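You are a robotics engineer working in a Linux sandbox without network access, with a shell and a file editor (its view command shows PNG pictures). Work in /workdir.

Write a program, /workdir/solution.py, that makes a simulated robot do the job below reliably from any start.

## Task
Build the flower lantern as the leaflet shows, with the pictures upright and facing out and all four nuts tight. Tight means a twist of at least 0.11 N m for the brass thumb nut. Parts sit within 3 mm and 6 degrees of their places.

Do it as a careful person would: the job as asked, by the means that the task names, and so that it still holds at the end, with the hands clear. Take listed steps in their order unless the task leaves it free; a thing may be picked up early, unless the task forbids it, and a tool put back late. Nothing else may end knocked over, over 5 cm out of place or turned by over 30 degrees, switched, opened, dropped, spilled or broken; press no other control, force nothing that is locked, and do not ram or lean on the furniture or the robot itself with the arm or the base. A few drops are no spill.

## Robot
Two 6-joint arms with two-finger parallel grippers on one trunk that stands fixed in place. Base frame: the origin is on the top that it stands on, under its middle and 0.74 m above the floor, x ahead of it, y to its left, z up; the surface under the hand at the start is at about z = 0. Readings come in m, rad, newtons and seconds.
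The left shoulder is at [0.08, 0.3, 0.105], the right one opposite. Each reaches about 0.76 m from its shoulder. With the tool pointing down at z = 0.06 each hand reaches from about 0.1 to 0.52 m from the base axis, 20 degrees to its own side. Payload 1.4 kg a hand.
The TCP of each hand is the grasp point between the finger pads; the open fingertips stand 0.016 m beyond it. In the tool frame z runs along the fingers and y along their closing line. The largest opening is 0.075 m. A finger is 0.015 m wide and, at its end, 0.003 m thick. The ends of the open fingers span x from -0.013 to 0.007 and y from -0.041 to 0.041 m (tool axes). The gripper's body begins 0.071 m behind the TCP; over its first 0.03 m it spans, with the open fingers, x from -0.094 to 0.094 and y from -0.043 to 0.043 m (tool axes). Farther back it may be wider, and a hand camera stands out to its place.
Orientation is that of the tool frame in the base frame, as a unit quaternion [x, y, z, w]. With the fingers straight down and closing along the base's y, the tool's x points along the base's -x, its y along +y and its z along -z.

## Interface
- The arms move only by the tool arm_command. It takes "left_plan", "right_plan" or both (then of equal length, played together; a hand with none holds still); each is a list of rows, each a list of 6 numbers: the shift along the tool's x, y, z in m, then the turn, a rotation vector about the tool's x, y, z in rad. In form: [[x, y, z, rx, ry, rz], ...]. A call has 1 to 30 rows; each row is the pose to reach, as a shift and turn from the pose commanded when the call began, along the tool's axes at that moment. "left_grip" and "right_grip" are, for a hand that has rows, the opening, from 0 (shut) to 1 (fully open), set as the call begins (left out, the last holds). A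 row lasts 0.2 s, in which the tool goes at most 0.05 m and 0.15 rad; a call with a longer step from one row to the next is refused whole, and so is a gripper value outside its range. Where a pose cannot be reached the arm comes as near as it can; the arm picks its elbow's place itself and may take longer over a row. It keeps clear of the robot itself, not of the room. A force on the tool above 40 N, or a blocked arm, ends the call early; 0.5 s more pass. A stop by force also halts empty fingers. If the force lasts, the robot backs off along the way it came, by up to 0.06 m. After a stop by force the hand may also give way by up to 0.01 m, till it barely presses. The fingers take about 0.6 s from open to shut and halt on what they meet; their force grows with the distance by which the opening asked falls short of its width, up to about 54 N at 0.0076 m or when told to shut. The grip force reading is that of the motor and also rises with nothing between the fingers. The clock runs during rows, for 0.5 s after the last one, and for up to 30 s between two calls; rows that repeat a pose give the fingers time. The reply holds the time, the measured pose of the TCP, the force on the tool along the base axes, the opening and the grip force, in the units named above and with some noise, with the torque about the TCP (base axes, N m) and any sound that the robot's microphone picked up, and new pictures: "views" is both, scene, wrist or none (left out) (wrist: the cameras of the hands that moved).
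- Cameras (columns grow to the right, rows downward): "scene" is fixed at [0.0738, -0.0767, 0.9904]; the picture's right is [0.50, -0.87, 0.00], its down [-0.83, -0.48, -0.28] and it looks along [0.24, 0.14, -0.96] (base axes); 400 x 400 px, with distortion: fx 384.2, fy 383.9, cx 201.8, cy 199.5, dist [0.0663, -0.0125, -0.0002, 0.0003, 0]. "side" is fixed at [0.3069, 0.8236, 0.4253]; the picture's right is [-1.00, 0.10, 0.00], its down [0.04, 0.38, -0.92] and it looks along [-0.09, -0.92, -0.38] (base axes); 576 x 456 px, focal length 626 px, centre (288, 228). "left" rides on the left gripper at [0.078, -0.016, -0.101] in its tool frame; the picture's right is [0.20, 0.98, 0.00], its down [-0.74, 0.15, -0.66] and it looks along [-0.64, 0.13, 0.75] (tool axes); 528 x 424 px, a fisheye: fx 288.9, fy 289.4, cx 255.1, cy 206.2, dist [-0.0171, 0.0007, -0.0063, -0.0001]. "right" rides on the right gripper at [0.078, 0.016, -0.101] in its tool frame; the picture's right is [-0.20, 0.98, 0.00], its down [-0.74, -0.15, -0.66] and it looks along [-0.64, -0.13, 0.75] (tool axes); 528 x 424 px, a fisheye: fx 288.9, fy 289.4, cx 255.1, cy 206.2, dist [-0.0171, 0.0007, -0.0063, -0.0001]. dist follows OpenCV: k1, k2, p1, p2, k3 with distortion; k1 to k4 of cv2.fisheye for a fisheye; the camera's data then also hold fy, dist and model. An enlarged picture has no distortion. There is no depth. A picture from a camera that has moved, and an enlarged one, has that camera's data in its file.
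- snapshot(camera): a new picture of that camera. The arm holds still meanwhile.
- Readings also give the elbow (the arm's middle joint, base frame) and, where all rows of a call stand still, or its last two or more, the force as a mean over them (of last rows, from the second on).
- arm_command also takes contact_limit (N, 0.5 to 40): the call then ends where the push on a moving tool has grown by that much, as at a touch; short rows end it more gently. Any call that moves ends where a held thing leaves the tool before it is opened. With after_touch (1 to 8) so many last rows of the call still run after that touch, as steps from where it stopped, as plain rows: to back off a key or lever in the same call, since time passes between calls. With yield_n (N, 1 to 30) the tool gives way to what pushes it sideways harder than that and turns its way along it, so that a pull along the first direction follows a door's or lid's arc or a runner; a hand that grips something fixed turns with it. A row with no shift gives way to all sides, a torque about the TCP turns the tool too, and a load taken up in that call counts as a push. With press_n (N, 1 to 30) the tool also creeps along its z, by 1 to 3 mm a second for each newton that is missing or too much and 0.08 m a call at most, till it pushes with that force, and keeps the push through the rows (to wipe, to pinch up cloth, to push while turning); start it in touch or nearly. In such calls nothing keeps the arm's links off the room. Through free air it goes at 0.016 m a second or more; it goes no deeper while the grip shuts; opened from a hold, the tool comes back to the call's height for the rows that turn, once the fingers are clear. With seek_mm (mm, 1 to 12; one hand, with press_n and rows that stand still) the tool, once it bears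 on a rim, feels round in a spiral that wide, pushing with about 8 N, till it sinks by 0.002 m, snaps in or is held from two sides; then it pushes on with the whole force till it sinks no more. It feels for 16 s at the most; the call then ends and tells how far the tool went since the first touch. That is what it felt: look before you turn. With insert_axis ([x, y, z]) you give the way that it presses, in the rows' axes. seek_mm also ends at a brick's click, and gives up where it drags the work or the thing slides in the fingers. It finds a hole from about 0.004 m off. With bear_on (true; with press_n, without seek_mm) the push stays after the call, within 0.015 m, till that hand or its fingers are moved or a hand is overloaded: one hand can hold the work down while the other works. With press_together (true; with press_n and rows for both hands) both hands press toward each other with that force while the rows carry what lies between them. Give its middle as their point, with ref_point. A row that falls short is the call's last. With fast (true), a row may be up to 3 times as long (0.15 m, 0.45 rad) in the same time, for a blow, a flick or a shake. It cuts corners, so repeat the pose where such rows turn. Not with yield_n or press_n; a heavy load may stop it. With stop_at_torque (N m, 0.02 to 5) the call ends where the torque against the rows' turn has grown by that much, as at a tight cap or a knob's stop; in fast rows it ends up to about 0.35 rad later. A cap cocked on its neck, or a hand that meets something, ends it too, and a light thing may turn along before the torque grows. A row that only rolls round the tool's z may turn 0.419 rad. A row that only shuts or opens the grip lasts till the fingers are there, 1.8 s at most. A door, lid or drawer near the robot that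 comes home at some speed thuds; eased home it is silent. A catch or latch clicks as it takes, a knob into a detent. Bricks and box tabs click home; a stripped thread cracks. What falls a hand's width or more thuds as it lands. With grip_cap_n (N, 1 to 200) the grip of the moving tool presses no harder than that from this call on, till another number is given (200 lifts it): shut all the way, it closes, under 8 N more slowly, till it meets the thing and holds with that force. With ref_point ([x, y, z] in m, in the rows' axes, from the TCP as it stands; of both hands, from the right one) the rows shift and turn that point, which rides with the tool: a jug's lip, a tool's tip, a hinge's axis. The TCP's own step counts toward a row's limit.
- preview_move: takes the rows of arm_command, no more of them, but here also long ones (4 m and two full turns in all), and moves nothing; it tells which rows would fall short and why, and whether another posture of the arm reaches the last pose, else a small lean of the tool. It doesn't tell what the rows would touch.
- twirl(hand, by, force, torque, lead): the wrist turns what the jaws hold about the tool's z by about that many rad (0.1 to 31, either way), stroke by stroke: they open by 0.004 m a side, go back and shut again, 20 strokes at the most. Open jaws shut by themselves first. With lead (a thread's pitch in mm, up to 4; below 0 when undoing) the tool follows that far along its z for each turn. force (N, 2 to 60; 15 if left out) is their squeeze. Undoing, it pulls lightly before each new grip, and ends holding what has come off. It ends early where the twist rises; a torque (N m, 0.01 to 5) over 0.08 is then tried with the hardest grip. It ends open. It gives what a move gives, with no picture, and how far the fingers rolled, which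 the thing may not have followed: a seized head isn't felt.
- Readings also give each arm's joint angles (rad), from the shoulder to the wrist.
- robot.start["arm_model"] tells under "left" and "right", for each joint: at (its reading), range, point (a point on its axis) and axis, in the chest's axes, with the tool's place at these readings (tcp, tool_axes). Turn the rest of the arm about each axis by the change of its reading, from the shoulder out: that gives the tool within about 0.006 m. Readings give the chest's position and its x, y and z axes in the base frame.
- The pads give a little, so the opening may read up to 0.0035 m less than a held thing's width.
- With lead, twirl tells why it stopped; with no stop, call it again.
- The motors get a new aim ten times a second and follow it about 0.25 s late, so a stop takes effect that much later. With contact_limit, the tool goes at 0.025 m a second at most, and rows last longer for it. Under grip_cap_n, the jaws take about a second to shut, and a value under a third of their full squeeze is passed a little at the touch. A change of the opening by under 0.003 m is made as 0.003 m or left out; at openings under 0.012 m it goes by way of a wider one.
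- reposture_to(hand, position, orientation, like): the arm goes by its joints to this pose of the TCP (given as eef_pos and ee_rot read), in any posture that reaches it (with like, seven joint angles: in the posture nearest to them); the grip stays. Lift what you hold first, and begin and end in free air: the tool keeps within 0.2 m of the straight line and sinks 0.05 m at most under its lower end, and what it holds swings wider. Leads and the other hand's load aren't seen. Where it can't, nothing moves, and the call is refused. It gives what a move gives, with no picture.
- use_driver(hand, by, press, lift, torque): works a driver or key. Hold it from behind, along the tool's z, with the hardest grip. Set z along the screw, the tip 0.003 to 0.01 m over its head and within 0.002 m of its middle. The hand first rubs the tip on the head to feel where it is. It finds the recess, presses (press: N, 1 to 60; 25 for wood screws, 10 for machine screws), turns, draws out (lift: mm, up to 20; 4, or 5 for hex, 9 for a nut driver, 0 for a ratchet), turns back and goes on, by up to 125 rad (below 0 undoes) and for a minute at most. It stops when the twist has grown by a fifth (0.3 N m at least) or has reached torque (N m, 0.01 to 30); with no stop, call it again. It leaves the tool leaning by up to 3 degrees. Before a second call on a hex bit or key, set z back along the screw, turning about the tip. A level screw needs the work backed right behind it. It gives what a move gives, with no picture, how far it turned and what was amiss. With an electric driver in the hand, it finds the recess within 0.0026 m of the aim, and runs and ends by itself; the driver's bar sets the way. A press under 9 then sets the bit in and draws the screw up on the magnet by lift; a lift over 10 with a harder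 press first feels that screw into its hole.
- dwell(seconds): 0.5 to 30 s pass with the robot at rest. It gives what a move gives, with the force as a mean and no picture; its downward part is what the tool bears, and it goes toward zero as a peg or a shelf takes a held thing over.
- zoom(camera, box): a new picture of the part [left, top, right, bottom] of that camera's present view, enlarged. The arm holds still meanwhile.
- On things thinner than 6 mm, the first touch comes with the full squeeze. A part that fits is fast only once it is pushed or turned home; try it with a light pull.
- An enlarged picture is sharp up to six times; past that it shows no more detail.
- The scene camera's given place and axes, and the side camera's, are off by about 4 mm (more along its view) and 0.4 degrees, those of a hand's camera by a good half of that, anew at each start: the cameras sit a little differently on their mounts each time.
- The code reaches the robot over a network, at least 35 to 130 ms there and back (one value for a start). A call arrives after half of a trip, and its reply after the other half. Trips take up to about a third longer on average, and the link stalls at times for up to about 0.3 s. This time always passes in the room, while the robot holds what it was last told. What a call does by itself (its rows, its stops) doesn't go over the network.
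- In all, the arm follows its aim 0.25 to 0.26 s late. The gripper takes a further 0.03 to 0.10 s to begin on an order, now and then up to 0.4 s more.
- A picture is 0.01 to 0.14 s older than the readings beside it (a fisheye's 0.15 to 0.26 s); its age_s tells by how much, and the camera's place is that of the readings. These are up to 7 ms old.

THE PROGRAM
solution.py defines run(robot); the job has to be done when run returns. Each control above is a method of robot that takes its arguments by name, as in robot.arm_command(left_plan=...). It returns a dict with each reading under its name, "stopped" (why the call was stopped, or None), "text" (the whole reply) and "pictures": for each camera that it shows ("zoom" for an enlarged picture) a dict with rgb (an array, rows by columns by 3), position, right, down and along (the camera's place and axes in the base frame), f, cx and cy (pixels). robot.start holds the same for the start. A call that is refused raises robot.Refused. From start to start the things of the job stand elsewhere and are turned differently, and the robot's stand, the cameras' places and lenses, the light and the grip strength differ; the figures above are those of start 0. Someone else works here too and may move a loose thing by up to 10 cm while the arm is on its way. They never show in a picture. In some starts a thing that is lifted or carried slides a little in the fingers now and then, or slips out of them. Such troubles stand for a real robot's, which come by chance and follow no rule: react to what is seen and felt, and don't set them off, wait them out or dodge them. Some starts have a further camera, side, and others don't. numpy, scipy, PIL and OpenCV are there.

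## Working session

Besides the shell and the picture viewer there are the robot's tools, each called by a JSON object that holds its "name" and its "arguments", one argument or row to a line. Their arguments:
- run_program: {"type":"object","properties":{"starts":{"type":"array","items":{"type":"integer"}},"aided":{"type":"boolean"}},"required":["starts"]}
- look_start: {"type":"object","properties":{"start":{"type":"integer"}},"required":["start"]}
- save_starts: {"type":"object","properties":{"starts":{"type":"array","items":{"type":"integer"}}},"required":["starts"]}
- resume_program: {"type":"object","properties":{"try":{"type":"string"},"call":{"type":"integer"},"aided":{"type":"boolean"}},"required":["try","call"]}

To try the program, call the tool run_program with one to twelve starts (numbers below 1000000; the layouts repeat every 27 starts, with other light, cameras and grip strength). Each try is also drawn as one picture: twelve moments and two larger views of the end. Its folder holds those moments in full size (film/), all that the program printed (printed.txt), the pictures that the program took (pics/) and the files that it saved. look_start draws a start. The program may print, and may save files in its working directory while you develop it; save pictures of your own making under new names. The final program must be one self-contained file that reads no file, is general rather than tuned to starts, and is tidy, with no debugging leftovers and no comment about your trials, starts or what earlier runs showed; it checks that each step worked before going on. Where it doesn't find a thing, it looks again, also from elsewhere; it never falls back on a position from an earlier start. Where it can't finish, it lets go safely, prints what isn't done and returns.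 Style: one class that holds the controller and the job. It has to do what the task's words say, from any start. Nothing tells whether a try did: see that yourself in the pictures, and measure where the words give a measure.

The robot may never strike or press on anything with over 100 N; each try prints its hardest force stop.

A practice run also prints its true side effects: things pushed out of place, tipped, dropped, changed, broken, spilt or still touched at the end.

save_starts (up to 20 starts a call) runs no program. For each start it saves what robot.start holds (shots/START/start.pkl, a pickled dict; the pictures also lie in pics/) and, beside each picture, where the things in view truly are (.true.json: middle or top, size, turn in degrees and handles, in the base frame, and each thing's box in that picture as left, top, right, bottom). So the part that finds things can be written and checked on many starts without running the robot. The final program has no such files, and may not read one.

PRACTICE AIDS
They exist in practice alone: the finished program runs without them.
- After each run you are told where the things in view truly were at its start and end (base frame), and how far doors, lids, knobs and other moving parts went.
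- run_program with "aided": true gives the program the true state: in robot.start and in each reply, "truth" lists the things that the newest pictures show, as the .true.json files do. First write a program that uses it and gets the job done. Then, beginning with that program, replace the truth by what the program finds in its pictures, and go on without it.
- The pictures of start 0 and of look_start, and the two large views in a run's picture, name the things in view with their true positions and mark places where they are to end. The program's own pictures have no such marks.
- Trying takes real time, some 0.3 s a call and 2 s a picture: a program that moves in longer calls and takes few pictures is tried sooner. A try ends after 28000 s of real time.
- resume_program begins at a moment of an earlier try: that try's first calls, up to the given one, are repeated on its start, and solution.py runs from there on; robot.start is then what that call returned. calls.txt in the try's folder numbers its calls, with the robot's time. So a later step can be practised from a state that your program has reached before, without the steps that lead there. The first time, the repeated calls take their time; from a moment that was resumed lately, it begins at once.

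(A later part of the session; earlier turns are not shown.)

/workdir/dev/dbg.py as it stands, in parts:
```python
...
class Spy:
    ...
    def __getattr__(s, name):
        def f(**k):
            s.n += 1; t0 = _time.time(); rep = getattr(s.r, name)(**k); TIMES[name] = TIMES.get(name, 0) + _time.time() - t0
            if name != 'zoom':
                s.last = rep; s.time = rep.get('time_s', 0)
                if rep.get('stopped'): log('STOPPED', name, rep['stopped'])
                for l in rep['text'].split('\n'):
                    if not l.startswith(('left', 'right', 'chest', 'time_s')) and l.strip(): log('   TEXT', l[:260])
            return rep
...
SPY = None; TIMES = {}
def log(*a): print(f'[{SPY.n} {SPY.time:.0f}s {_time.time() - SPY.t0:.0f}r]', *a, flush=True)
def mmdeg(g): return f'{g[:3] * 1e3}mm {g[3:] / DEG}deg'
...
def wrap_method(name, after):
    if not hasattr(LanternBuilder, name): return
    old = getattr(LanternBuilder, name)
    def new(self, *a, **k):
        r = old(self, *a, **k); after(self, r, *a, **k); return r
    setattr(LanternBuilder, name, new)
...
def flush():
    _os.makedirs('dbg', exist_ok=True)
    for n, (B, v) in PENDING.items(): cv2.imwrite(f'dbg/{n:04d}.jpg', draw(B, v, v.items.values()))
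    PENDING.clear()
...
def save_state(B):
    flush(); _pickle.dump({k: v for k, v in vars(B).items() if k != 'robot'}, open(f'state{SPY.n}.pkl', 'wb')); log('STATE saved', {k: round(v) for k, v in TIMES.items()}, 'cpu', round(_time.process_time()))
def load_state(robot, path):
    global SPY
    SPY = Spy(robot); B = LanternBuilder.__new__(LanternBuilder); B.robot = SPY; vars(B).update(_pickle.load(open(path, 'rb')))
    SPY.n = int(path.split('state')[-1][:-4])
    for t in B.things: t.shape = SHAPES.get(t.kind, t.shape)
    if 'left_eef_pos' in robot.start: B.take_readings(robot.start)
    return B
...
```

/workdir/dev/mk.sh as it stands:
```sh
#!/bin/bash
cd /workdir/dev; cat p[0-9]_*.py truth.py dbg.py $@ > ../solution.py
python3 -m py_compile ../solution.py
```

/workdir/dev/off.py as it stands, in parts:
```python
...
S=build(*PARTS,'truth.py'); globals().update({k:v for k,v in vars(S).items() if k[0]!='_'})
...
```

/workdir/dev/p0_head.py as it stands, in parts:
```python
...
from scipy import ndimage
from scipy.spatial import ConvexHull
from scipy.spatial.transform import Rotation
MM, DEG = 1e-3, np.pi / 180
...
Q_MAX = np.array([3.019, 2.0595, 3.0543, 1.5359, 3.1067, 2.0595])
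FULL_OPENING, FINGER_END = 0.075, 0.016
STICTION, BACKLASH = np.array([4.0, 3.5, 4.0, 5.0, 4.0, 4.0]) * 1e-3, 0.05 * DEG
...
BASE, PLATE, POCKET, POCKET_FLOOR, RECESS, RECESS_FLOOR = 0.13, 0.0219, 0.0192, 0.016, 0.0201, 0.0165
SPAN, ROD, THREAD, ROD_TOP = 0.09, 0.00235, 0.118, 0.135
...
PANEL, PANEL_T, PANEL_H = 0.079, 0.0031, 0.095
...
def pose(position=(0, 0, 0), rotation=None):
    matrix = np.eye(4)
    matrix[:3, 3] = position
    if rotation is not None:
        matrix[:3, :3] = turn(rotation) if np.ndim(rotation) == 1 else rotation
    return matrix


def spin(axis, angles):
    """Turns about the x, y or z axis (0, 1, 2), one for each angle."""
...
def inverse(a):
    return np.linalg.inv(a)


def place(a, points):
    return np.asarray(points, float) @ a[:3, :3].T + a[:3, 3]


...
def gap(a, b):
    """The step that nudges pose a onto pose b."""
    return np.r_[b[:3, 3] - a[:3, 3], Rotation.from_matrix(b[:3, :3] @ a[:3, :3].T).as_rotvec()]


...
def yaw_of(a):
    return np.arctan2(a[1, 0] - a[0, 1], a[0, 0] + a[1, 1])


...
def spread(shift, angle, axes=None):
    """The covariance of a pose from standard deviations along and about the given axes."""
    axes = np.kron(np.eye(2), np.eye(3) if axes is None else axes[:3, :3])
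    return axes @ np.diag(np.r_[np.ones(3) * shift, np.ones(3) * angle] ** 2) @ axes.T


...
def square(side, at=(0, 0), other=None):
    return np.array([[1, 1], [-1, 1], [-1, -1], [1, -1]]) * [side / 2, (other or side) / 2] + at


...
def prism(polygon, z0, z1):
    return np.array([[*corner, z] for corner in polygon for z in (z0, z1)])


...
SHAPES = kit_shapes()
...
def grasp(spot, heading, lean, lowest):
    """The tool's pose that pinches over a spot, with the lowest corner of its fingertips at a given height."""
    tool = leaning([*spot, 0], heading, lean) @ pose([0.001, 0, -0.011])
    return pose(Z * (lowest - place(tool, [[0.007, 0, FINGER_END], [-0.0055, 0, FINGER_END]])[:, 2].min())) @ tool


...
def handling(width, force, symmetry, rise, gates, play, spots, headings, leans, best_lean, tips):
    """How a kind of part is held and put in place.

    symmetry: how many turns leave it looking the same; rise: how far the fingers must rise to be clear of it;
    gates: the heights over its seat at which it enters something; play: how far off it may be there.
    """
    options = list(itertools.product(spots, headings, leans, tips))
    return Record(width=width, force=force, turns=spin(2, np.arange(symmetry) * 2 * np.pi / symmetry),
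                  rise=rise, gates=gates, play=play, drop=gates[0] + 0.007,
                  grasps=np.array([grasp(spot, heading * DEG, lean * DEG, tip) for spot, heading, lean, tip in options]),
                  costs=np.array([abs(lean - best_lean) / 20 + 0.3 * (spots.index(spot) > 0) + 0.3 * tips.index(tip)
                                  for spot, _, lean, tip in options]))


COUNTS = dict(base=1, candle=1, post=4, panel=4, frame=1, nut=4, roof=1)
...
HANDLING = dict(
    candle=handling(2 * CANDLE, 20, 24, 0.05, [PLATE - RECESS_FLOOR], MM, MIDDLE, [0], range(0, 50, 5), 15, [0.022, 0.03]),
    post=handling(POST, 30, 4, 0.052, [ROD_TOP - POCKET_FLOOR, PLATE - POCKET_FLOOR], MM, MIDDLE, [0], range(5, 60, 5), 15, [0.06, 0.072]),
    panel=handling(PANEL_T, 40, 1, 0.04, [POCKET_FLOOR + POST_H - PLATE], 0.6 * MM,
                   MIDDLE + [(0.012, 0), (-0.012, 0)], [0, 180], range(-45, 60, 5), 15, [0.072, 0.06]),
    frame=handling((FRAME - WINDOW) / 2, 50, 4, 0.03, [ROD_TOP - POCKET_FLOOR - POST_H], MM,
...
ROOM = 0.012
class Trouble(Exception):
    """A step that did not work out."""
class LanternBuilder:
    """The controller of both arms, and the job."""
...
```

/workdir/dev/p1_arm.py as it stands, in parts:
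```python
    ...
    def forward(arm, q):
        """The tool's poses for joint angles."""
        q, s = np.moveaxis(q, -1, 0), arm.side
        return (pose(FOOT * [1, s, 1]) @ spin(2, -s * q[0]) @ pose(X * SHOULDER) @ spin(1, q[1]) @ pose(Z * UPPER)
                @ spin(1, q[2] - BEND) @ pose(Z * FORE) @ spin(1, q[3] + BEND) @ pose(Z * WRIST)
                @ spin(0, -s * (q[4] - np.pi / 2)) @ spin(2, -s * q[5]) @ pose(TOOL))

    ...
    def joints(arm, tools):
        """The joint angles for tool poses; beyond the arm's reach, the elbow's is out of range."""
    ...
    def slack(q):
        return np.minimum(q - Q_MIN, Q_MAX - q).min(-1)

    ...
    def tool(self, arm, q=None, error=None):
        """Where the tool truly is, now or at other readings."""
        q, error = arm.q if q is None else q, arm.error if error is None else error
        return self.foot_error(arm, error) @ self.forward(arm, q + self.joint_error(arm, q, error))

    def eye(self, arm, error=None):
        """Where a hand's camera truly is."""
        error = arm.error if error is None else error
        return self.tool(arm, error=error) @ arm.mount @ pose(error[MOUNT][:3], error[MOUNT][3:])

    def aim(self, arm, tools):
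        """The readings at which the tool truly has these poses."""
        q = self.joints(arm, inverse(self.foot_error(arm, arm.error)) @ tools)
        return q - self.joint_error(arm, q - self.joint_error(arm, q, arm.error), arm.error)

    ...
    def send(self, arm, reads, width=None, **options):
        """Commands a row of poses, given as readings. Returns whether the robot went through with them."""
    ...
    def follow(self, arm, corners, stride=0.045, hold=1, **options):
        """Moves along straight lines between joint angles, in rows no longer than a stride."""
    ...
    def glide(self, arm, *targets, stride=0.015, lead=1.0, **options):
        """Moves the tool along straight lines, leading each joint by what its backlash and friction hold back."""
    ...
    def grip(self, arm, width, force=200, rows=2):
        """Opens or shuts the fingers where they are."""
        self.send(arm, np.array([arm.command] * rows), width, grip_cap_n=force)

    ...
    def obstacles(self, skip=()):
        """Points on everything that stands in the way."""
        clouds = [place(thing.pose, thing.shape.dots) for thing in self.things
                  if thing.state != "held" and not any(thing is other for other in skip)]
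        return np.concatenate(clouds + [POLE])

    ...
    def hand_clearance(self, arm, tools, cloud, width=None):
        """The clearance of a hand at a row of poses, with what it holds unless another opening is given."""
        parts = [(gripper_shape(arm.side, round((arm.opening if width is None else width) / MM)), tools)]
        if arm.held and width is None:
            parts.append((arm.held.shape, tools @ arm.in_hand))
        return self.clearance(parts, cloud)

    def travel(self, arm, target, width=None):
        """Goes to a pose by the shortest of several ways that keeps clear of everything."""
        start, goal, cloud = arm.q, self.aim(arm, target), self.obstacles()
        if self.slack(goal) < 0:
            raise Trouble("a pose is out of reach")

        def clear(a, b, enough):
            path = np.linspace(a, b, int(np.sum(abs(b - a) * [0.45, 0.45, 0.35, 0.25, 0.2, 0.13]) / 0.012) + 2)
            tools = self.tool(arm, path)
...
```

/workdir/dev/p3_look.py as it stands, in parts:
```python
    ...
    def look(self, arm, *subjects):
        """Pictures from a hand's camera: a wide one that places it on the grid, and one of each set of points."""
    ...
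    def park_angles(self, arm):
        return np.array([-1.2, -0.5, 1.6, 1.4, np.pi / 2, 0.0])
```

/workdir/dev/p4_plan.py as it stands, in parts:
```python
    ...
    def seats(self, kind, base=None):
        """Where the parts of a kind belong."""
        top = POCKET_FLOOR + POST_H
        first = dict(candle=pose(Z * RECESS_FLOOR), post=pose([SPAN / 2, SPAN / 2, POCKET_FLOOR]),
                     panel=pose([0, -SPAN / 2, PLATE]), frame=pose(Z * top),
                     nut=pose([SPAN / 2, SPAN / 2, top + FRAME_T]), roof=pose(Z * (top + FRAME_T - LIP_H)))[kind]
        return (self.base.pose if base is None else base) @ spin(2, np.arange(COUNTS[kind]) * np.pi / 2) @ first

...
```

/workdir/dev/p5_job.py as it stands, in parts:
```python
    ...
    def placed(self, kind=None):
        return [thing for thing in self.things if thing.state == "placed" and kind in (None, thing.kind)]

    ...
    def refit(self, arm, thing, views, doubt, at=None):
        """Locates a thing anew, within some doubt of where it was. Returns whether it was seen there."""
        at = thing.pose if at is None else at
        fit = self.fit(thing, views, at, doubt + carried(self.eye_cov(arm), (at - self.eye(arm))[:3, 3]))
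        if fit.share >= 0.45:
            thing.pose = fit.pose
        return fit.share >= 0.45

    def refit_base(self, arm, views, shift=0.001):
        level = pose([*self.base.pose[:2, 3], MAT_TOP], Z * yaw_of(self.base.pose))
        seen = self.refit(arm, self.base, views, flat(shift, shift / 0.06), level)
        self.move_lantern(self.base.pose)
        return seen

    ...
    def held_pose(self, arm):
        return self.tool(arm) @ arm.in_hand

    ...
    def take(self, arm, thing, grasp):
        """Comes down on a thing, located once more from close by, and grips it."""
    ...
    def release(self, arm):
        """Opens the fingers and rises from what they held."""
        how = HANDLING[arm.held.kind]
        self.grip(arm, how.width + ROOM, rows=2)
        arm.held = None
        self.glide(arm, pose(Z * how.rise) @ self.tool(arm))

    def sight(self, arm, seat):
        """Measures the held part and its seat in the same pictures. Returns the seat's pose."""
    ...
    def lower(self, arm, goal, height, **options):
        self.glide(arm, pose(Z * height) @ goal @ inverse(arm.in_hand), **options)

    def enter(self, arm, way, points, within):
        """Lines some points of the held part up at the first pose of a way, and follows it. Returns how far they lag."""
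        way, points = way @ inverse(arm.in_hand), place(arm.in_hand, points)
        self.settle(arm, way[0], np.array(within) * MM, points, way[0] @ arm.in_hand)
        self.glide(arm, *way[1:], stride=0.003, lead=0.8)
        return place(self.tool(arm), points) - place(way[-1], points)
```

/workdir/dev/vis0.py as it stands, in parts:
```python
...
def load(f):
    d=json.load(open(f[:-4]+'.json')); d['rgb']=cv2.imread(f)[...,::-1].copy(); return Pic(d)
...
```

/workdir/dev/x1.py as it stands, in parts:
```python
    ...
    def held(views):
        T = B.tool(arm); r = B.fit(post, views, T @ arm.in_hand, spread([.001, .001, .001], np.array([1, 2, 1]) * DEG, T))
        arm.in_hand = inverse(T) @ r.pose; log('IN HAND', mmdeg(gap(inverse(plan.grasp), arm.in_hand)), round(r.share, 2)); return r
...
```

```bash
cd /workdir; grep -n "PLACED\|STATE\|TOOK" runs/014_start3/printed.txt | cut -c1-170; tail -30 runs/015_start8/printed.txt | cut -c1-220; tail -5 runs/015_start8/calls.txt | cut -c1-200; cat dev/mont.py
```

```text
5:[26 45s 44r] TOOK candle right opening 0.0368 [-0.76  0.14 -0.65]mm [ 0.   -0.12  0.01]deg
6:[27 47s 48r] STATE saved
13:[51 69s 108r] PLACED candle True [ 1.   -0.13 -1.  ]mm [ 0.35  0.32 -1.22]deg seat [ 0.  0.]
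14:[51 69s 108r] STATE saved
15:[59 82s 123r] TOOK post right opening 0.0176 [ 0.13  0.15  0.57]mm [-0.12  0.06 -0.06]deg
25:[92 114s 212r] PLACED post True [ 0.42  0.61  0.73]mm [-0.04  0.25 -0.09]deg seat [ 0.04 -0.05]
26:[92 114s 212r] STATE saved
29:[114 156s 251r] TOOK post left opening 0.0176 [ 1.44  0.37 -0.07]mm [ 0.17  0.16  0.39]deg
37:[138 178s 323r] PLACED post True [-0.44 -0.31  0.11]mm [-0.19  0.05  0.15]deg seat [-0.04  0.04]
38:[138 178s 323r] STATE saved
39:[145 188s 336r] TOOK post left opening 0.0176 [-0.1  -0.59 -0.22]mm [ 0.16 -0.07  0.04]deg
49:[176 218s 432r] PLACED post True [ 0.59 -0.43  0.85]mm [ 0.17  0.09  0.18]deg seat [-0.04 -0.05]
50:[176 218s 432r] STATE saved
51:[184 229s 447r] TOOK post left opening 0.0176 [ 0.36  0.42 -0.76]mm [-0.04  0.03 -0.01]deg
59:[209 253s 520r] PLACED post True [ 0.38 -1.92  0.53]mm [-0.5   0.04 -0.12]deg seat [ 0.05  0.05]
60:[209 253s 520r] STATE saved
61:[217 266s 535r] TOOK panel left opening 0.0022 [-0.06 -4.75  0.17]mm [ 0.71 -0.11 -0.36]deg
62:[218 267s 540r] STATE saved
69:[249 300s 628r] PLACED panel True [ 0.32  0.41  1.52]mm [ 0.61 -0.14  1.28]deg seat [-0.05  0.  ]
70:[249 300s 628r] STATE saved
[166 193s 4r]    grid right [ 0.13 -0.3  -0.27]mm [-0.11 -0.03 -0.07]deg 1.0 sd [ 0.25  0.33  0.25]
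[166 193s 4r]    fit panel loose [-0.04  0.67  0.07]mm [ 0.21  1.66  0.16]deg share 0.93 248 sd [ 0.26  0.4   0.24]
[170 199s 10r] TOOK panel right opening 0.0021 [-0.05  0.    0.57]mm [-0.   -0.09 -0.  ]deg
[172 205s 23r] STATE saved {'arm_command': 21, 'zoom': 1} cpu 2
[175 206s 27r]    grid right [ 0.04 -0.02  0.36]mm [ 0.08  0.05  0.1 ]deg 1.0 sd [ 0.4   0.4   0.26]
[175 206s 27r]    fit base loose [-0.08  0.04  0.06]mm [ 0.04  0.    0.02]deg share 0.76 278 sd [ 0.1   0.08  0.15]
[175 206s 27r]    fit panel held [-0.48 -0.25  0.03]mm [-0.01  0.31  0.14]deg share 0.83 160 sd [ 0.17  0.21  0.44]
[175 206s 27r]    fit post placed [ 0.17  0.15  0.09]mm [-0.01  0.01 -0.05]deg share 0.94 168 sd [ 0.13  0.1   0.18]
[175 206s 27r]    fit post placed [-0.03  0.31 -0.02]mm [-0.   -0.01  0.04]deg share 0.77 148 sd [ 0.19  0.12  0.18]
[175 206s 27r] IN HAND [ 0.38 -0.27  0.39]mm [-0.03  0.22 -0.14]deg
[180 212s 41r] trial near 1.0 lag1 [ 0.08  0.4  -0.57] lag2 [-0.82  0.04  0.09] F [-1.   0.7 -0.3] calls 5
[181 214s 45r] unreachable
[193 225s 67r] trial near 0.0 lag1 [-0.29 -0.34 -0.22] lag2 [-0.07 -0.23  0.4 ] F [-1.7 -0.3 -0.9] calls 12
[197 228s 75r] IN HAND [ 0.37 -0.24  0.46]mm [-0.07  0.24 -0.18]deg
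[197 228s 75r] unreachable
[202 234s 88r] trial near -1.0 lag1 [ 0.    0.02 -0.27] lag2 [ 0.07  0.88 -0.05] F [ 0.  -0.9 -0.9] calls 5
[203 236s 93r] unreachable
[206 237s 99r] IN HAND [ 0.41 -0.21  0.54]mm [-0.09  0.28 -0.19]deg
[212 245s 114r] trial near -1.0 lag1 [-0.19 -0.34 -0.65] lag2 [-0.26  0.28  0.1 ] F [-1.7 -0.1 -0.9] calls 6
[213 246s 119r] unreachable
[225 257s 140r] trial near -1.0 lag1 [ 0.09  0.59  0.24] lag2 [ 0.81 -0.17  1.06] F [-0.1 -0.1 -0.9] calls 12
[229 260s 149r] IN HAND [ 0.36 -0.19  0.62]mm [-0.11  0.29 -0.23]deg
[229 260s 149r] unreachable
[233 266s 160r] trial near 0.0 lag1 [ 0.08 -0.14  0.27] lag2 [-0.15 -0.78  0.9 ] F [-0.9  0.  -2.3] calls 4
[234 268s 164r] unreachable
[234 268s 164r] STATE saved {'arm_command': 153, 'zoom': 8} cpu 3
230 261.5 s arm_command
231 262.3 s arm_command
232 263.7 s arm_command
233 265.9 s arm_command
234 267.5 s arm_command
import sys,cv2,numpy as np,glob
def mont(ims,cols,out='/workdir/m.png',scale=1,labels=None):
    h=max(i.shape[0] for i in ims);w=max(i.shape[1] for i in ims)
    rows=(len(ims)+cols-1)//cols; M=np.zeros((rows*h,cols*w,3),np.uint8)
    for k,i in enumerate(ims):
        y,x=k//cols*h,k%cols*w; M[y:y+i.shape[0],x:x+i.shape[1]]=i
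        if labels: cv2.putText(M,str(labels[k]),(x+3,y+16),0,.55,(255,255,0),2)
    if scale!=1: M=cv2.resize(M,None,fx=scale,fy=scale,interpolation=cv2.INTER_AREA if scale<1 else cv2.INTER_CUBIC)
    cv2.imwrite(out,M)
if __name__=='__main__':
    d=sys.argv[1]; cols=int(sys.argv[2]); sc=float(sys.argv[3])
    fs=[f for p in sys.argv[4:] for f in sorted(glob.glob(f'/workdir/runs/{d}*/{p if "/" in p else "pics/"+p}*.png'))]
    mont([cv2.imread(f) for f in fs],cols,scale=sc,labels=[f.split('/')[-1][:-4] for f in fs])
```

```bash
cd /workdir/dev; python3 - <<'E'
s=open('p0_head.py').read()
s=s.replace("drop=gates[0] + 0.007","drop=gates[0] + 0.009")
open('p0_head.py','w').write(s)
s=open('p5_job.py').read()
s+='''

    def pass_gate(self, arm, goal, gate):
        """Lowers the held part into a mouth that lies at some height over its goal. Returns whether it went in."""
        kind = arm.held.kind
        if kind != "panel":
            points = prism(square(SPAN), 0, 0)[::2] if kind == "frame" else [0 * Z]
            way, play = pose(Z * gate) @ np.array([pose(Z * 0.0025), pose(-Z * 0.0055)]) @ goal, HANDLING[kind].play / MM
            return self.enter(arm, way, points, (0.45 * play, 0.45 * play, 1.5))[:, 2].max() < 0.003
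        side = np.sign(arm.in_hand[0, 0])
        corner = X * side * PANEL / 2

        def way(*stops):
            return np.array([goal @ pose(corner + X * side * out * MM + Z * (gate - depth * MM), Y * side * tilt * DEG) @ pose(-corner)
                             for tilt, out, depth in stops])

        return (self.enter(arm, way((6, -1.5, -2.5), (6, -1.5, 5.5)), [corner], (1, 0.25, 1.5))[0, 2] < 0.003 and
                self.enter(arm, way((6, -0.5, 5.5), (6, 2, 6), (2, 2, 7), (0, 1, 8)), [-corner], (2, 0.3, 1.5))[0, 2] < 0.003)

    def sink(self, arm, goal, height):
        """Lets the held part down to a height over its goal. Returns whether it got there."""
        self.lower(arm, goal, height, stride=0.008)
        return not self.stopped and (self.held_pose(arm) - goal)[2, 3] < max(height, 0) + 0.0035

    def insert(self, arm, seat):
        """Carries the held part over its seat and down into it. Returns the seat's pose."""
        how, goal = HANDLING[arm.held.kind], self.base.pose @ seat
        self.travel(arm, pose(Z * how.drop) @ goal @ inverse(arm.in_hand))
        for gate, below in itertools.pairwise([*how.gates, -0.008]):
            for attempt in range(8):
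                if attempt % 2 == 0:
                    goal = self.sight(arm, seat)
                if self.pass_gate(arm, goal, gate) and (gate < 0.03 or self.sink(arm, goal, gate - 0.018)):
                    break
                self.lower(arm, goal, gate + 0.007, stride=0.005)
            else:
                raise Trouble(f"the {arm.held.kind} does not go in")
            if not self.sink(arm, goal, below + 0.006):
                raise Trouble(f"the {arm.held.kind} sticks on its way down")
        return goal
'''
open('p5_job.py','w').write(s)
E
cat > x5.py <<'E'
wrap_method('take', lambda B, r, arm, t, g: log('TOOK', t.kind, arm.name, 'opening', arm.opening, mmdeg(gap(inverse(g), arm.in_hand))))
wrap_method('enter', lambda B, r, arm, *a: log('   lag', (r * 1e3).ravel(), 'F', arm.force))
wrap_method('sight', lambda B, g, arm, seat: log('   REL', arm.held.kind, mmdeg(gap(g, B.held_pose(arm))), 'F', arm.force))
def fetch(B, thing):
    kind = thing.kind; how = HANDLING[kind]
    free = [i for i in range(COUNTS[kind]) if i not in [t.seat for t in B.placed(kind)]]
    plan = B.plan(thing, B.seats(kind)[free], how.drop); arm = plan.arm
    for other in B.arms.values():
        if other is not arm and abs(other.q - B.park_angles(other)).max() > .1: B.travel(other, B.tool(other, B.park_angles(other)))
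    thing.pose = plan.start; seat = inverse(B.base.pose) @ plan.end; thing.seat = free[plan.seat]
    B.take(arm, thing, plan.grasp); thing.state = 'held'
    B.glide(arm, pose(Z * .025) @ B.tool(arm))
    return arm, seat
def run(robot):
    global VERBOSE
    VERBOSE = 2
    B = load_state(robot, '/workdir/runs/014_start8/state163.pkl')
    for p in B.placed('post'): p.on_base = pose([*p.on_base[:2, 3], POCKET_FLOOR], Z * yaw_of(p.on_base))
    try:
        thing = next(t for t in B.things if t.kind == 'frame')
        arm, seat = fetch(B, thing); save_state(B)
        goal = B.insert(arm, seat); B.sight(arm, seat)
        thing.pose = B.held_pose(arm); thing.on_base = inverse(B.base.pose) @ thing.pose; thing.state = 'placed'
        B.release(arm)
        views = B.look(arm, place(thing.pose, thing.shape.corners)); B.refit_base(arm, views); ok = B.refit(arm, thing, views, spread(.001, DEG))
        thing.on_base = inverse(B.base.pose) @ thing.pose
        log('PLACED', ok, mmdeg(gap(seat, thing.on_base))); save_state(B)
        thing = min((t for t in B.things if t.kind == 'nut'), key=lambda t: np.linalg.norm(t.pose[:2, 3] - B.base.pose[:2, 3]))
        arm, seat = fetch(B, thing); how = HANDLING['nut']
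        B.travel(arm, pose(Z * how.drop) @ B.base.pose @ seat @ inverse(arm.in_hand)); B.nut_seat = seat; save_state(B)
        goal = B.sight(arm, seat)
        B.pass_gate(arm, goal, how.gates[0]); B.sight(arm, seat); save_state(B)
    finally: flush()
E
./mk.sh x5.py
```

```text
(no output)
```

{"name": "resume_program", "arguments": {
  "try": "014_start8",
  "call": 163,
  "aided": true
}}

```text
start 8: the program crashed; ended at 210 s after 21 calls; force stops 0; side effects: none; picture: runs/016_start8/film.png
truly, at the start (base frame, m): lantern base middle [0.367, -0.249, 0.077], turned -93.0 degrees; battery candle middle [0.36, -0.505, 0.04], turned 123.0 degrees; grooved corner post middle [0.271, -0.12, 0.06], turned -91.0 degrees; grooved corner post middle [0.335, -0.121, 0.06], turned -91.0 degrees; grooved corner post middle [0.399, -0.122, 0.06], turned -91.0 degrees; grooved corner post middle [0.463, -0.123, 0.06], turned -91.0 degrees; flower panel middle [0.275, -0.02, 0.056], turned -91.0 degrees; flower panel middle [0.339, -0.021, 0.056], turned -91.0 degrees; flower panel middle [0.403, -0.022, 0.056], turned -91.0 degrees; flower panel middle [0.467, -0.023, 0.056], turned -91.0 degrees; lantern top frame middle [0.453, -0.398, 0.022], turned -95.0 degrees; lantern roof middle [0.257, -0.57, 0.027], turned 24.0 degrees; brass thumb nut middle [0.477, -0.299, 0.016], turned -75.0 degrees; brass thumb nut middle [0.328, -0.435, 0.016], turned -109.0 degrees; brass thumb nut middle [0.285, -0.352, 0.016], turned 59.0 degrees; brass thumb nut middle [0.227, -0.447, 0.016], turned -155.0 degrees
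truly, at the end (base frame, m): lantern base middle [0.367, -0.249, 0.077], turned -93.0 degrees; battery candle middle [0.367, -0.248, 0.056], turned -170.0 degrees; grooved corner post middle [0.319, -0.292, 0.076], turned -93.0 degrees; grooved corner post middle [0.41, -0.297, 0.076], turned -93.0 degrees; grooved corner post middle [0.324, -0.201, 0.076], turned -93.0 degrees; flower panel middle [0.276, -0.02, 0.056], turned -91.0 degrees; flower panel middle [0.34, -0.021, 0.056], turned -91.0 degrees; flower panel middle [0.404, -0.022, 0.056], turned -91.0 degrees; flower panel middle [0.468, -0.023, 0.056], turned -91.0 degrees; lantern top frame middle [0.367, -0.249, 0.131], turned -93.0 degrees; lantern roof middle [0.257, -0.571, 0.027], turned 24.0 degrees; brass thumb nut middle [0.477, -0.299, 0.016], turned -75.0 degrees; brass thumb nut middle [0.328, -0.435, 0.016], turned -109.0 degrees; brass thumb nut middle [0.285, -0.352, 0.016], turned 59.0 degrees; brass thumb nut middle [0.227, -0.447, 0.016], turned -155.0 degrees; green kit board middle [0.365, -0.246, 0.012], turned -91.0 degrees
.06  0.  ]deg
[170 198s 11r] STATE saved {'arm_command': 9, 'zoom': 1} cpu 1
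[173 201s 17r]    grid right [ 0.17  0.08  0.03]mm [ 0.08  0.01 -0.04]deg 1.0 sd [ 0.22  0.29  0.14]
[173 201s 17r]    fit base loose [ 0.01  0.09  0.01]mm [ 0.01 -0.02  0.04]deg share 0.84 162 sd [ 0.05  0.09  0.17]
[173 201s 17r]    fit frame held [ 0.28 -0.37  1.17]mm [-0.09 -0.01 -0.  ]deg share 0.87 281 sd [ 0.08  0.07  0.1 ]
[173 201s 17r]    REL frame [ 0.56 -0.11 27.57]mm [ 0.03  0.03  0.04]deg F [-0.4  0.3 -0.4]
[177 205s 21r]    lag [-0.08  1.04 -1.49 -0.08  0.82 -1.07  0.14  0.81 -1.37  0.15  1.03 -1.79] F [ 0.9  0.   0.7]
[180 206s 26r]    grid right [ 0.09 -0.2  -0.04]mm [-0.01  0.    0.06]deg 1.0 sd [ 0.19  0.28  0.14]
[180 206s 26r]    fit base loose [-0.02  0.06  0.07]mm [ 0.01 -0.02 -0.01]deg share 0.85 264 sd [ 0.05  0.08  0.1 ]
[180 206s 26r]    fit frame held [ 0.02 -0.06  0.04]mm [-0.02 -0.13 -0.01]deg share 0.83 251 sd [ 0.09  0.08  0.11]
[180 206s 26r]    REL frame [ 0.05 -0.23  0.3 ]mm [ 0.04 -0.5  -0.04]deg F [ 0.7 -0.3  1. ]
[184 210s 32r]    grid right [ 0.24 -0.15  0.01]mm [-0.02  0.02 -0.03]deg 1.0 sd [ 0.21  0.21  0.13]
[184 210s 32r]    fit base loose [-0.02  0.12  0.05]mm [ 0.03 -0.    0.03]deg share 0.82 306 sd [ 0.05  0.08  0.11]
[184 210s 32r]    fit frame placed [ 0.29  0.31 -0.44]mm [-0.11  0.51  0.03]deg share 0.88 329 sd [ 0.07  0.06  0.11]
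[184 210s 32r] PLACED True [-0.1   0.33 -0.15]mm [-0.   -0.07 -0.02]deg
[184 210s 32r] STATE saved {'arm_command': 23, 'zoom': 6} cpu 3
Traceback (most recent call last):
  File "solution.py", line 1251, in run
    arm, seat = fetch(B, thing); how = HANDLING['nut']
                ~~~~~^^^^^^^^^^
  File "solution.py", line 1233, in fetch
    B.take(arm, thing, plan.grasp); thing.state = 'held'
    ~~~~~~^^^^^^^^^^^^^^^^^^^^^^^^
  File "solution.py", line 1176, in new
    r = old(self, *a, **k); after(self, r, *a, **k); return r
  File "solution.py", line 1027, in take
    self.travel(arm, pose(Z * how.rise + aside) @ thing.pose @ grasp, how.width + ROOM)
    ~~~~~~~~~~~^^^^^^^^^^^^^^^^^^^^^^^^^^^^^^^^^^^^^^^^^^^^^^^^^^^^^^^^^^^^^^^^^^^^^^^^
  File "solution.py", line 567, in travel
    raise Trouble(f"the {arm.name} hand finds no free way")
<run_path>.Trouble: the right hand finds no free way
```

```bash
cd /workdir/dev; cat >> off.py <<'E'
def state(path):
    B=S.LanternBuilder.__new__(S.LanternBuilder); vars(B).update(pickle.load(open('/workdir/runs/'+path+'.pkl','rb')))
    for t in B.things: t.shape=S.SHAPES.get(t.kind,t.shape)
    return B
E
cat > t9.py <<'E'
from off import *
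B=state('016_start8/state184')
thing=min((t for t in B.things if t.kind == 'nut'), key=lambda t: np.linalg.norm(t.pose[:2, 3] - B.base.pose[:2, 3]))
how=HANDLING['nut']; t0=time.time()
plan=B.plan(thing,B.seats('nut'),how.drop); arm=plan.arm; print(time.time()-t0, plan.cost, thing.pose[:3,3])
T=pose(Z*how.rise)@plan.start@plan.grasp; print(T, B.aim(arm,T), arm.q)
cloud=B.obstacles()
for h in (0,.03,.06,.1,.15,.2):
    t=pose(Z*h)@T; print(h,B.slack(B.aim(arm,t)),B.hand_clearance(arm,t[None],cloud,how.width+ROOM),B.hand_clearance(arm,t[None],cloud))
t0=time.time()
for i in range(100): B.hand_clearance(arm,T[None],cloud)
print((time.time()-t0)/100,len(cloud))
E
python3 t9.py
```

```text
0.5932779312133789 2.5459032823027066 [ 0.48 -0.3   0.01]
[[ 0.    1.   -0.    0.48]
 [ 0.98 -0.   -0.17 -0.3 ]
 [-0.17  0.   -0.98  0.06]
 [ 0.    0.    0.    1.  ]] [-0.02  0.61  1.27  1.28  1.75  1.47] [0.29 0.22 1.39 1.38 1.63 0.25]
0 0.25450670822090116 0.007643332675056749 0.0037501644660439953
0.03 0.13602454416691412 0.011667677329065991 0.005345280958644241
0.06 0.005259762333319262 0.022434209545041377 0.017161158815810106
0.1 -0.21078319439560245 0.03 0.02633669680828362
0.15 -1.7710027984845664 0.03 0.03
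0.2 -1.8376120067932604 0.03 0.03
0.0005128836631774902 9719
```

```bash
cd /workdir/dev; python3 - <<'E'
s=open('p1_arm.py').read()
i=s.index("    def travel(")
s=s[:i]+'''    def route(self, arm, goal, width):
        """The corners of the shortest way to some joint angles through a roadmap, keeping clear of everything."""
        ends, cloud = np.array([arm.q, goal]), self.obstacles()
        heights = np.array([0.02, 0.04, 0.07, 0.1, 0.14, 0.2])
        raised = self.aim(arm, np.concatenate([pose(Z * height) @ self.tool(arm, ends) for height in heights]))
        swung = np.concatenate([ends - np.eye(6)[1] * height / 0.33 for height in heights])
        scattered = np.repeat(swung, 8, axis=0) + self.rng.normal(size=(8 * len(swung), 6)) * [0.12, 0.1, 0.15, 0.2, 0.15, 0.2]
        between = np.r_[raised, swung, scattered]
        between = np.r_[ends, between[self.slack(between) > 0.01]]
        room = np.array([self.hand_clearance(arm, self.tool(arm, q)[None], cloud, width) for q in between])
        for margin in (0.014, 0.005):
            nodes = between[np.r_[True, True, room[2:] > margin]]
            enough = np.r_[np.minimum(room[:2] - 0.001, margin), np.full(len(nodes) - 2, margin)]
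            lengths, free = np.linalg.norm((nodes[:, None] - nodes) * LEVERS, axis=2) + 0.02, set()

            def is_free(i, j):
                tools = self.tool(arm, np.linspace(nodes[i], nodes[j], int(lengths[i, j] / 0.008)))
                return all(self.hand_clearance(arm, tools[k::6], cloud, width) >= min(enough[i], enough[j])
                           for k in (3, 0, 5, 2, 4, 1) if k < len(tools))

            for _ in range(400):
                before, way = dijkstra(lengths, indices=1, return_predecessors=True)[1], [0]
                if before[0] < 0:
                    break
                while way[-1] != 1:
                    way.append(before[way[-1]])
                for i, j in itertools.pairwise(way):
                    if (i, j) not in free and not is_free(i, j):
                        lengths[i, j] = lengths[j, i] = 0
                        break
                    free.add((i, j))
                else:
                    return nodes[way[1:]]
        raise Trouble(f"the {arm.name} hand finds no free way")

    def travel(self, arm, target, width=None):
        """Goes to a pose round everything that stands in the way."""
        goal = self.aim(arm, target)
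        if self.slack(goal) < 0:
            raise Trouble("a pose is out of reach")
        if not self.follow(arm, self.route(arm, goal, width) + arm.bias, width=width):
            raise Trouble(f"the {arm.name} hand was stopped on its way")
'''
open('p1_arm.py','w').write(s)
s=open('p0_head.py').read()
s=s.replace("from scipy.spatial import ConvexHull","from scipy.sparse.csgraph import dijkstra\nfrom scipy.spatial import ConvexHull")
s=s.replace("FULL_OPENING, FINGER_END","LEVERS = np.array([0.45, 0.45, 0.35, 0.25, 0.2, 0.13])\nFULL_OPENING, FINGER_END",1)
open('p0_head.py','w').write(s)
E
cat >> t9.py <<'E'
for t in B.things:
    if t.state=='loose' and t.kind in HANDLING:
        how=HANDLING[t.kind]; plan=B.plan(t,B.seats(t.kind),how.drop)
        if not plan: print(t.kind,'none'); continue
        T=pose(Z*how.rise)@plan.start@plan.grasp; t0=time.time(); r=B.route(plan.arm,B.aim(plan.arm,T),how.width+ROOM); print(t.kind,len(r),time.time()-t0,B.tool(plan.arm,r)[:,:3,3].ravel())
E
python3 t9.py
```

```text
0.578883171081543 2.5459032823027066 [ 0.48 -0.3   0.01]
[[ 0.    1.   -0.    0.48]
 [ 0.98 -0.   -0.17 -0.3 ]
 [-0.17  0.   -0.98  0.06]
 [ 0.    0.    0.    1.  ]] [-0.02  0.61  1.27  1.28  1.75  1.47] [0.29 0.22 1.39 1.38 1.63 0.25]
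0 0.25450670822090116 0.007643332675056749 0.0037501644660439953
0.03 0.13602454416691412 0.011667677329065991 0.005345280958644241
0.06 0.005259762333319262 0.022434209545041377 0.017161158815810106
0.1 -0.21078319439560245 0.03 0.02633669680828362
0.15 -1.7710027984845664 0.03 0.03
0.2 -1.8376120067932604 0.03 0.03
0.0004859757423400879 9719
panel none
panel none
panel none
panel none
roof 2 0.0831308364868164 [ 0.39 -0.23  0.23  0.25 -0.57  0.08]
nut 2 0.1555473804473877 [ 0.46 -0.29  0.21  0.48 -0.3   0.06]
nut 2 0.11796069145202637 [ 0.35 -0.34  0.23  0.33 -0.43  0.06]
nut 2 0.2492661476135254 [ 0.28 -0.35  0.2   0.28 -0.35  0.06]
nut 2 0.08765816688537598 [ 0.43 -0.29  0.22  0.23 -0.44  0.06]
```

```bash
cd /workdir/dev; cat > xh.py <<'E'
wrap_method('take', lambda B, r, arm, t, g: log('TOOK', t.kind, arm.name, 'opening', arm.opening, mmdeg(gap(inverse(g), arm.in_hand))))
wrap_method('enter', lambda B, r, arm, *a: log('   lag', (r * 1e3).ravel(), 'F', arm.force))
wrap_method('sight', lambda B, g, arm, seat: log('   REL', arm.held.kind, mmdeg(gap(g, B.held_pose(arm))), 'F', arm.force))
def fetch(B, thing):
    kind = thing.kind; how = HANDLING[kind]
    free = [i for i in range(COUNTS[kind]) if i not in [t.seat for t in B.placed(kind)]]
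    plan = B.plan(thing, B.seats(kind)[free], how.drop); arm = plan.arm
    for other in B.arms.values():
        if other is not arm and abs(other.q - B.park_angles(other)).max() > .1: B.travel(other, B.tool(other, B.park_angles(other)))
    thing.pose = plan.start; seat = inverse(B.base.pose) @ plan.end; thing.seat = free[plan.seat]
    B.take(arm, thing, plan.grasp); thing.state = 'held'
    B.glide(arm, pose(Z * .025) @ B.tool(arm))
    return arm, seat
def true(B, *names):
    r = B.robot.snapshot(camera='side' if 'side' in B.robot.start['pictures'] else 'scene')
    for t in r.get('truth', []):
        if any(t['name'].endswith(n) for n in names) and (t['centre'][2] > .05): log('      TRUE', t['name'], t['centre'], t['yaw'], t['tilt'], {k: v for k, v in t.items() if k not in ('name', 'centre', 'yaw', 'tilt', 'size', 'box', 'foot_top_z')})
E
cat > x5.py <<'E'
def run(robot):
    global VERBOSE
    VERBOSE = 2
    B = load_state(robot, '/workdir/runs/016_start8/state184.pkl')
    try:
        thing = min((t for t in B.things if t.kind == 'nut'), key=lambda t: np.linalg.norm(t.pose[:2, 3] - B.base.pose[:2, 3]))
        arm, seat = fetch(B, thing); how = HANDLING['nut']
        B.travel(arm, pose(Z * how.drop) @ B.base.pose @ seat @ inverse(arm.in_hand)); B.nut_seat = seat; save_state(B)
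        goal = B.sight(arm, seat); true(B, 'nut', 'base')
        B.pass_gate(arm, goal, how.gates[0]); B.sight(arm, seat); true(B, 'nut', 'base'); save_state(B)
        for lean in (0, 5, 10, 15):
            hs = np.arange(-180, 180, 15)
            tools = pose(goal[:3, 3] + Z * .009) @ spin(2, hs * DEG) @ grasp((0, 0), 0, lean * DEG, .004)
            log(lean, np.round(B.slack(B.aim(arm, tools)), 2))
        log(yaw_of(B.tool(arm) @ spin(1, np.pi)) / DEG, arm.q)
    finally: flush()
E
./mk.sh xh.py x5.py
```

```text
(no output)
```

{"name": "resume_program", "arguments": {
  "try": "016_start8",
  "call": 184,
  "aided": true
}}

```text
start 8: the program ran to its end; ended at 239 s after 29 calls; force stops 0; side effects: lantern nut1 is still touched; picture: runs/017_start8/film.png
truly, at the start (base frame, m): lantern base middle [0.367, -0.249, 0.077], turned -93.0 degrees; battery candle middle [0.36, -0.505, 0.04], turned 123.0 degrees; grooved corner post middle [0.271, -0.12, 0.06], turned -91.0 degrees; grooved corner post middle [0.335, -0.121, 0.06], turned -91.0 degrees; grooved corner post middle [0.399, -0.122, 0.06], turned -91.0 degrees; grooved corner post middle [0.463, -0.123, 0.06], turned -91.0 degrees; flower panel middle [0.275, -0.02, 0.056], turned -91.0 degrees; flower panel middle [0.339, -0.021, 0.056], turned -91.0 degrees; flower panel middle [0.403, -0.022, 0.056], turned -91.0 degrees; flower panel middle [0.467, -0.023, 0.056], turned -91.0 degrees; lantern top frame middle [0.453, -0.398, 0.022], turned -95.0 degrees; lantern roof middle [0.257, -0.57, 0.027], turned 24.0 degrees; brass thumb nut middle [0.477, -0.299, 0.016], turned -75.0 degrees; brass thumb nut middle [0.328, -0.435, 0.016], turned -109.0 degrees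; brass thumb nut middle [0.285, -0.352, 0.016], turned 59.0 degrees; brass thumb nut middle [0.227, -0.447, 0.016], turned -155.0 degrees
truly, at the end (base frame, m): lantern base middle [0.367, -0.249, 0.077], turned -93.0 degrees; battery candle middle [0.367, -0.248, 0.056], turned -171.0 degrees; grooved corner post middle [0.319, -0.291, 0.076], turned -93.0 degrees; grooved corner post middle [0.41, -0.296, 0.076], turned -93.0 degrees; grooved corner post middle [0.324, -0.201, 0.076], turned -93.0 degrees; flower panel middle [0.277, -0.02, 0.056], turned -91.0 degrees; flower panel middle [0.341, -0.021, 0.056], turned -91.0 degrees; flower panel middle [0.405, -0.022, 0.056], turned -91.0 degrees; flower panel middle [0.469, -0.023, 0.056], turned -91.0 degrees; lantern top frame middle [0.367, -0.248, 0.131], turned -93.0 degrees; lantern roof middle [0.257, -0.571, 0.027], turned 24.0 degrees; brass thumb nut middle [0.324, -0.201, 0.147], turned 22.0 degrees; brass thumb nut middle [0.328, -0.435, 0.016], turned -109.0 degrees; brass thumb nut middle [0.285, -0.352, 0.016], turned 59.0 degrees; brass thumb nut middle [0.227, -0.447, 0.016], turned -155.0 degrees; green kit board middle [0.365, -0.246, 0.012], turned -91.0 degrees
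[187 215s 5r]    grid right [ 0.49 -1.57 -0.16]mm [-0.13 -0.15 -0.28]deg 1.0 sd [ 0.16  0.21  0.21]
[187 215s 5r]    fit nut loose [ 0.13 -0.2  -0.02]mm [ 0.    0.01 -1.4 ]deg share 0.82 174 sd [ 0.04  0.13  0.17]
[194 223s 14r] TOOK nut right opening 0.0163 [-0.09  0.   -0.02]mm [ 0.   -0.02  0.  ]deg
[196 228s 21r] STATE saved {'arm_command': 19, 'zoom': 1} cpu 2
[198 228s 23r]    grid right [ 0.18  0.09 -0.08]mm [-0.02  0.06 -0.04]deg 1.0 sd [ 0.2   0.17  0.12]
[198 228s 23r]    fit base loose [ 0.11 -0.22  0.05]mm [ 0.04  0.02  0.  ]deg share 0.79 158 sd [ 0.1   0.07  0.15]
[198 228s 23r]    fit nut held [ 0.48 -0.23  0.88]mm [ 0.05  0.08 -0.  ]deg share 0.67 92 sd [ 0.38  0.15  0.34]
[198 228s 23r]    REL nut [  1.54   0.16  18.15]mm [-0.06 -0.26 -0.21]deg F [ 1.5  0.4 -0.1]
[199 0s 24r]    TEXT taken
[199 0s 24r]       TRUE lantern base [0.367, -0.249, 0.077] -93.0 0 {}
[199 0s 24r]       TRUE brass thumb nut [0.326, -0.202, 0.159] 23.0 1 {}
[210 238s 39r]    lag [-0.    0.64  1.67] F [ 1.1  0.6  2.6]
[212 238s 42r]    grid right [-0.13  0.22  0.07]mm [ 0.01 -0.02  0.08]deg 1.0 sd [ 0.19  0.15  0.12]
[212 238s 42r]    fit base loose [ 0.28  0.24  0.02]mm [-0.   -0.   -0.29]deg share 0.84 112 sd [ 0.1   0.07  0.15]
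[212 238s 42r]    fit nut held [-0.15  0.03  0.15]mm [ 0.   -0.16 -0.  ]deg share 0.79 94 sd [ 0.38  0.15  0.34]
[212 238s 42r]    REL nut [-0.54  0.09  5.61]mm [ 0.12 -0.03  0.29]deg F [ 1.1  0.6  2.6]
[213 0s 44r]    TEXT taken
[213 0s 44r]       TRUE lantern base [0.367, -0.249, 0.077] -93.0 0 {}
[213 0s 44r]       TRUE brass thumb nut [0.324, -0.201, 0.147] 22.0 0 {}
[213 0s 44r] STATE saved {'arm_command': 34, 'zoom': 5, 'snapshot': 2} cpu 2
[213 0s 44r] 0 [-0.75 -1.05 -0.8  -0.5  -0.2   0.04  0.04  0.04  0.04  0.03  0.02  0.02  0.01  0.01  0.01  0.01  0.02  0.03  0.03  0.04  0.04  0.04 -0.16 -0.45]
[213 0s 44r] 5 [-0.77 -1.06 -0.81 -0.53 -0.24 -0.02  0.    0.02  0.05  0.06  0.08  0.09  0.1   0.1   0.1   0.1   0.09  0.08  0.06  0.04  0.02 -0.   -0.21 -0.49]
[213 0s 44r] 10 [-0.8  -1.07 -0.82 -0.55 -0.29 -0.08 -0.04  0.    0.05  0.09  0.13  0.16  0.18  0.19  0.19  0.18  0.16  0.12  0.08  0.04 -0.01 -0.05 -0.26 -0.53]
[213 0s 44r] 15 [-0.83 -1.08 -0.83 -0.58 -0.33 -0.15 -0.09 -0.02  0.05  0.12  0.18  0.23  0.27  0.29  0.28  0.26  0.22  0.17  0.11  0.03 -0.04 -0.1  -0.31 -0.57]
[213 0s 44r] -2.550325613520342 [ 0.34  0.07  1.6   1.33  1.64  0.3 ]
```

```bash
cd /workdir/dev; cat > x6.py <<'E'
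def run(robot):
    global VERBOSE
    VERBOSE = 1
    B = load_state(robot, '/workdir/runs/017_start8/state213.pkl')
    arm = B.arms['right']; nut = arm.held
    try:
        goal = B.base.pose @ B.nut_seat
        # first stroke with the grasp as it is
        start = B.tool(arm); axis = pose(goal[:3, 3])
        def arc(t0, a0, a1, n): return axis @ spin(2, np.linspace(a0, a1, n)) @ inverse(axis) @ t0
        B.glide(arm, *arc(start, 0, -.5, 6)[1:]); log('turned', arm.force, arm.torque); true(B, 'nut', 'base')
        B.grip(arm, .027); arm.held = None
        height = .005
        for k in range(14):
            G = pose(goal[:3, 3] + Z * height) @ grasp((0, 0), 0, 8 * DEG, .0045)
            back = B.aim(arm, arc(G, -35 * DEG, 95 * DEG, 14))
            fast = k >= 2
            B.follow(arm, np.r_[[back[0]], back[1::2]] + arm.bias if not fast else back[[0, 4, 7, 10, 13]] + arm.bias, hold=0, fast=fast, stride=.1 if fast else .045, width=.027, grip_cap_n=200) if k == 0 else B.send(arm, B.forward(arm, np.r_[[B.joints(arm, arm.command)] * 2, (back[[2, 4, 6, 8, 10, 12, 13]] if fast else B.aim(arm, arc(G, -35 * DEG, 95 * DEG, 19))[1:]) + arm.bias]), .027, fast=fast)
            off = gap(arc(G, -35 * DEG, 95 * DEG, 2)[1], B.tool(arm))
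            B.send(arm, B.forward(arm, np.r_[[B.joints(arm, arm.command)] * 3, (back[[11, 9, 7, 5, 3, 1, 0]] if fast else B.aim(arm, arc(G, -35 * DEG, 95 * DEG, 19))[-2::-1]) + arm.bias]), .0145, fast=fast)
            log('stroke', k, 'start off', mmdeg(off), 'end off', mmdeg(gap(arc(G, -35 * DEG, 0, 2)[0], B.tool(arm))), 'F', arm.force, 'T', arm.torque, 'open', arm.opening, SPY.last['right_finger_force'])
            true(B, 'nut', 'base')
            height = max(0, height - .0004)
        save_state(B)
    finally: flush()
E
sed -i "s/s.last = rep; s.time = rep.get('time_s', 0)/s.last = rep if 'time_s' in rep else s.last; s.time = rep.get('time_s', s.time)/; s/'chest', 'time_s'))/'chest', 'time_s', 'taken'))/" dbg.py
./mk.sh xh.py x6.py
```

```text
(no output)
```

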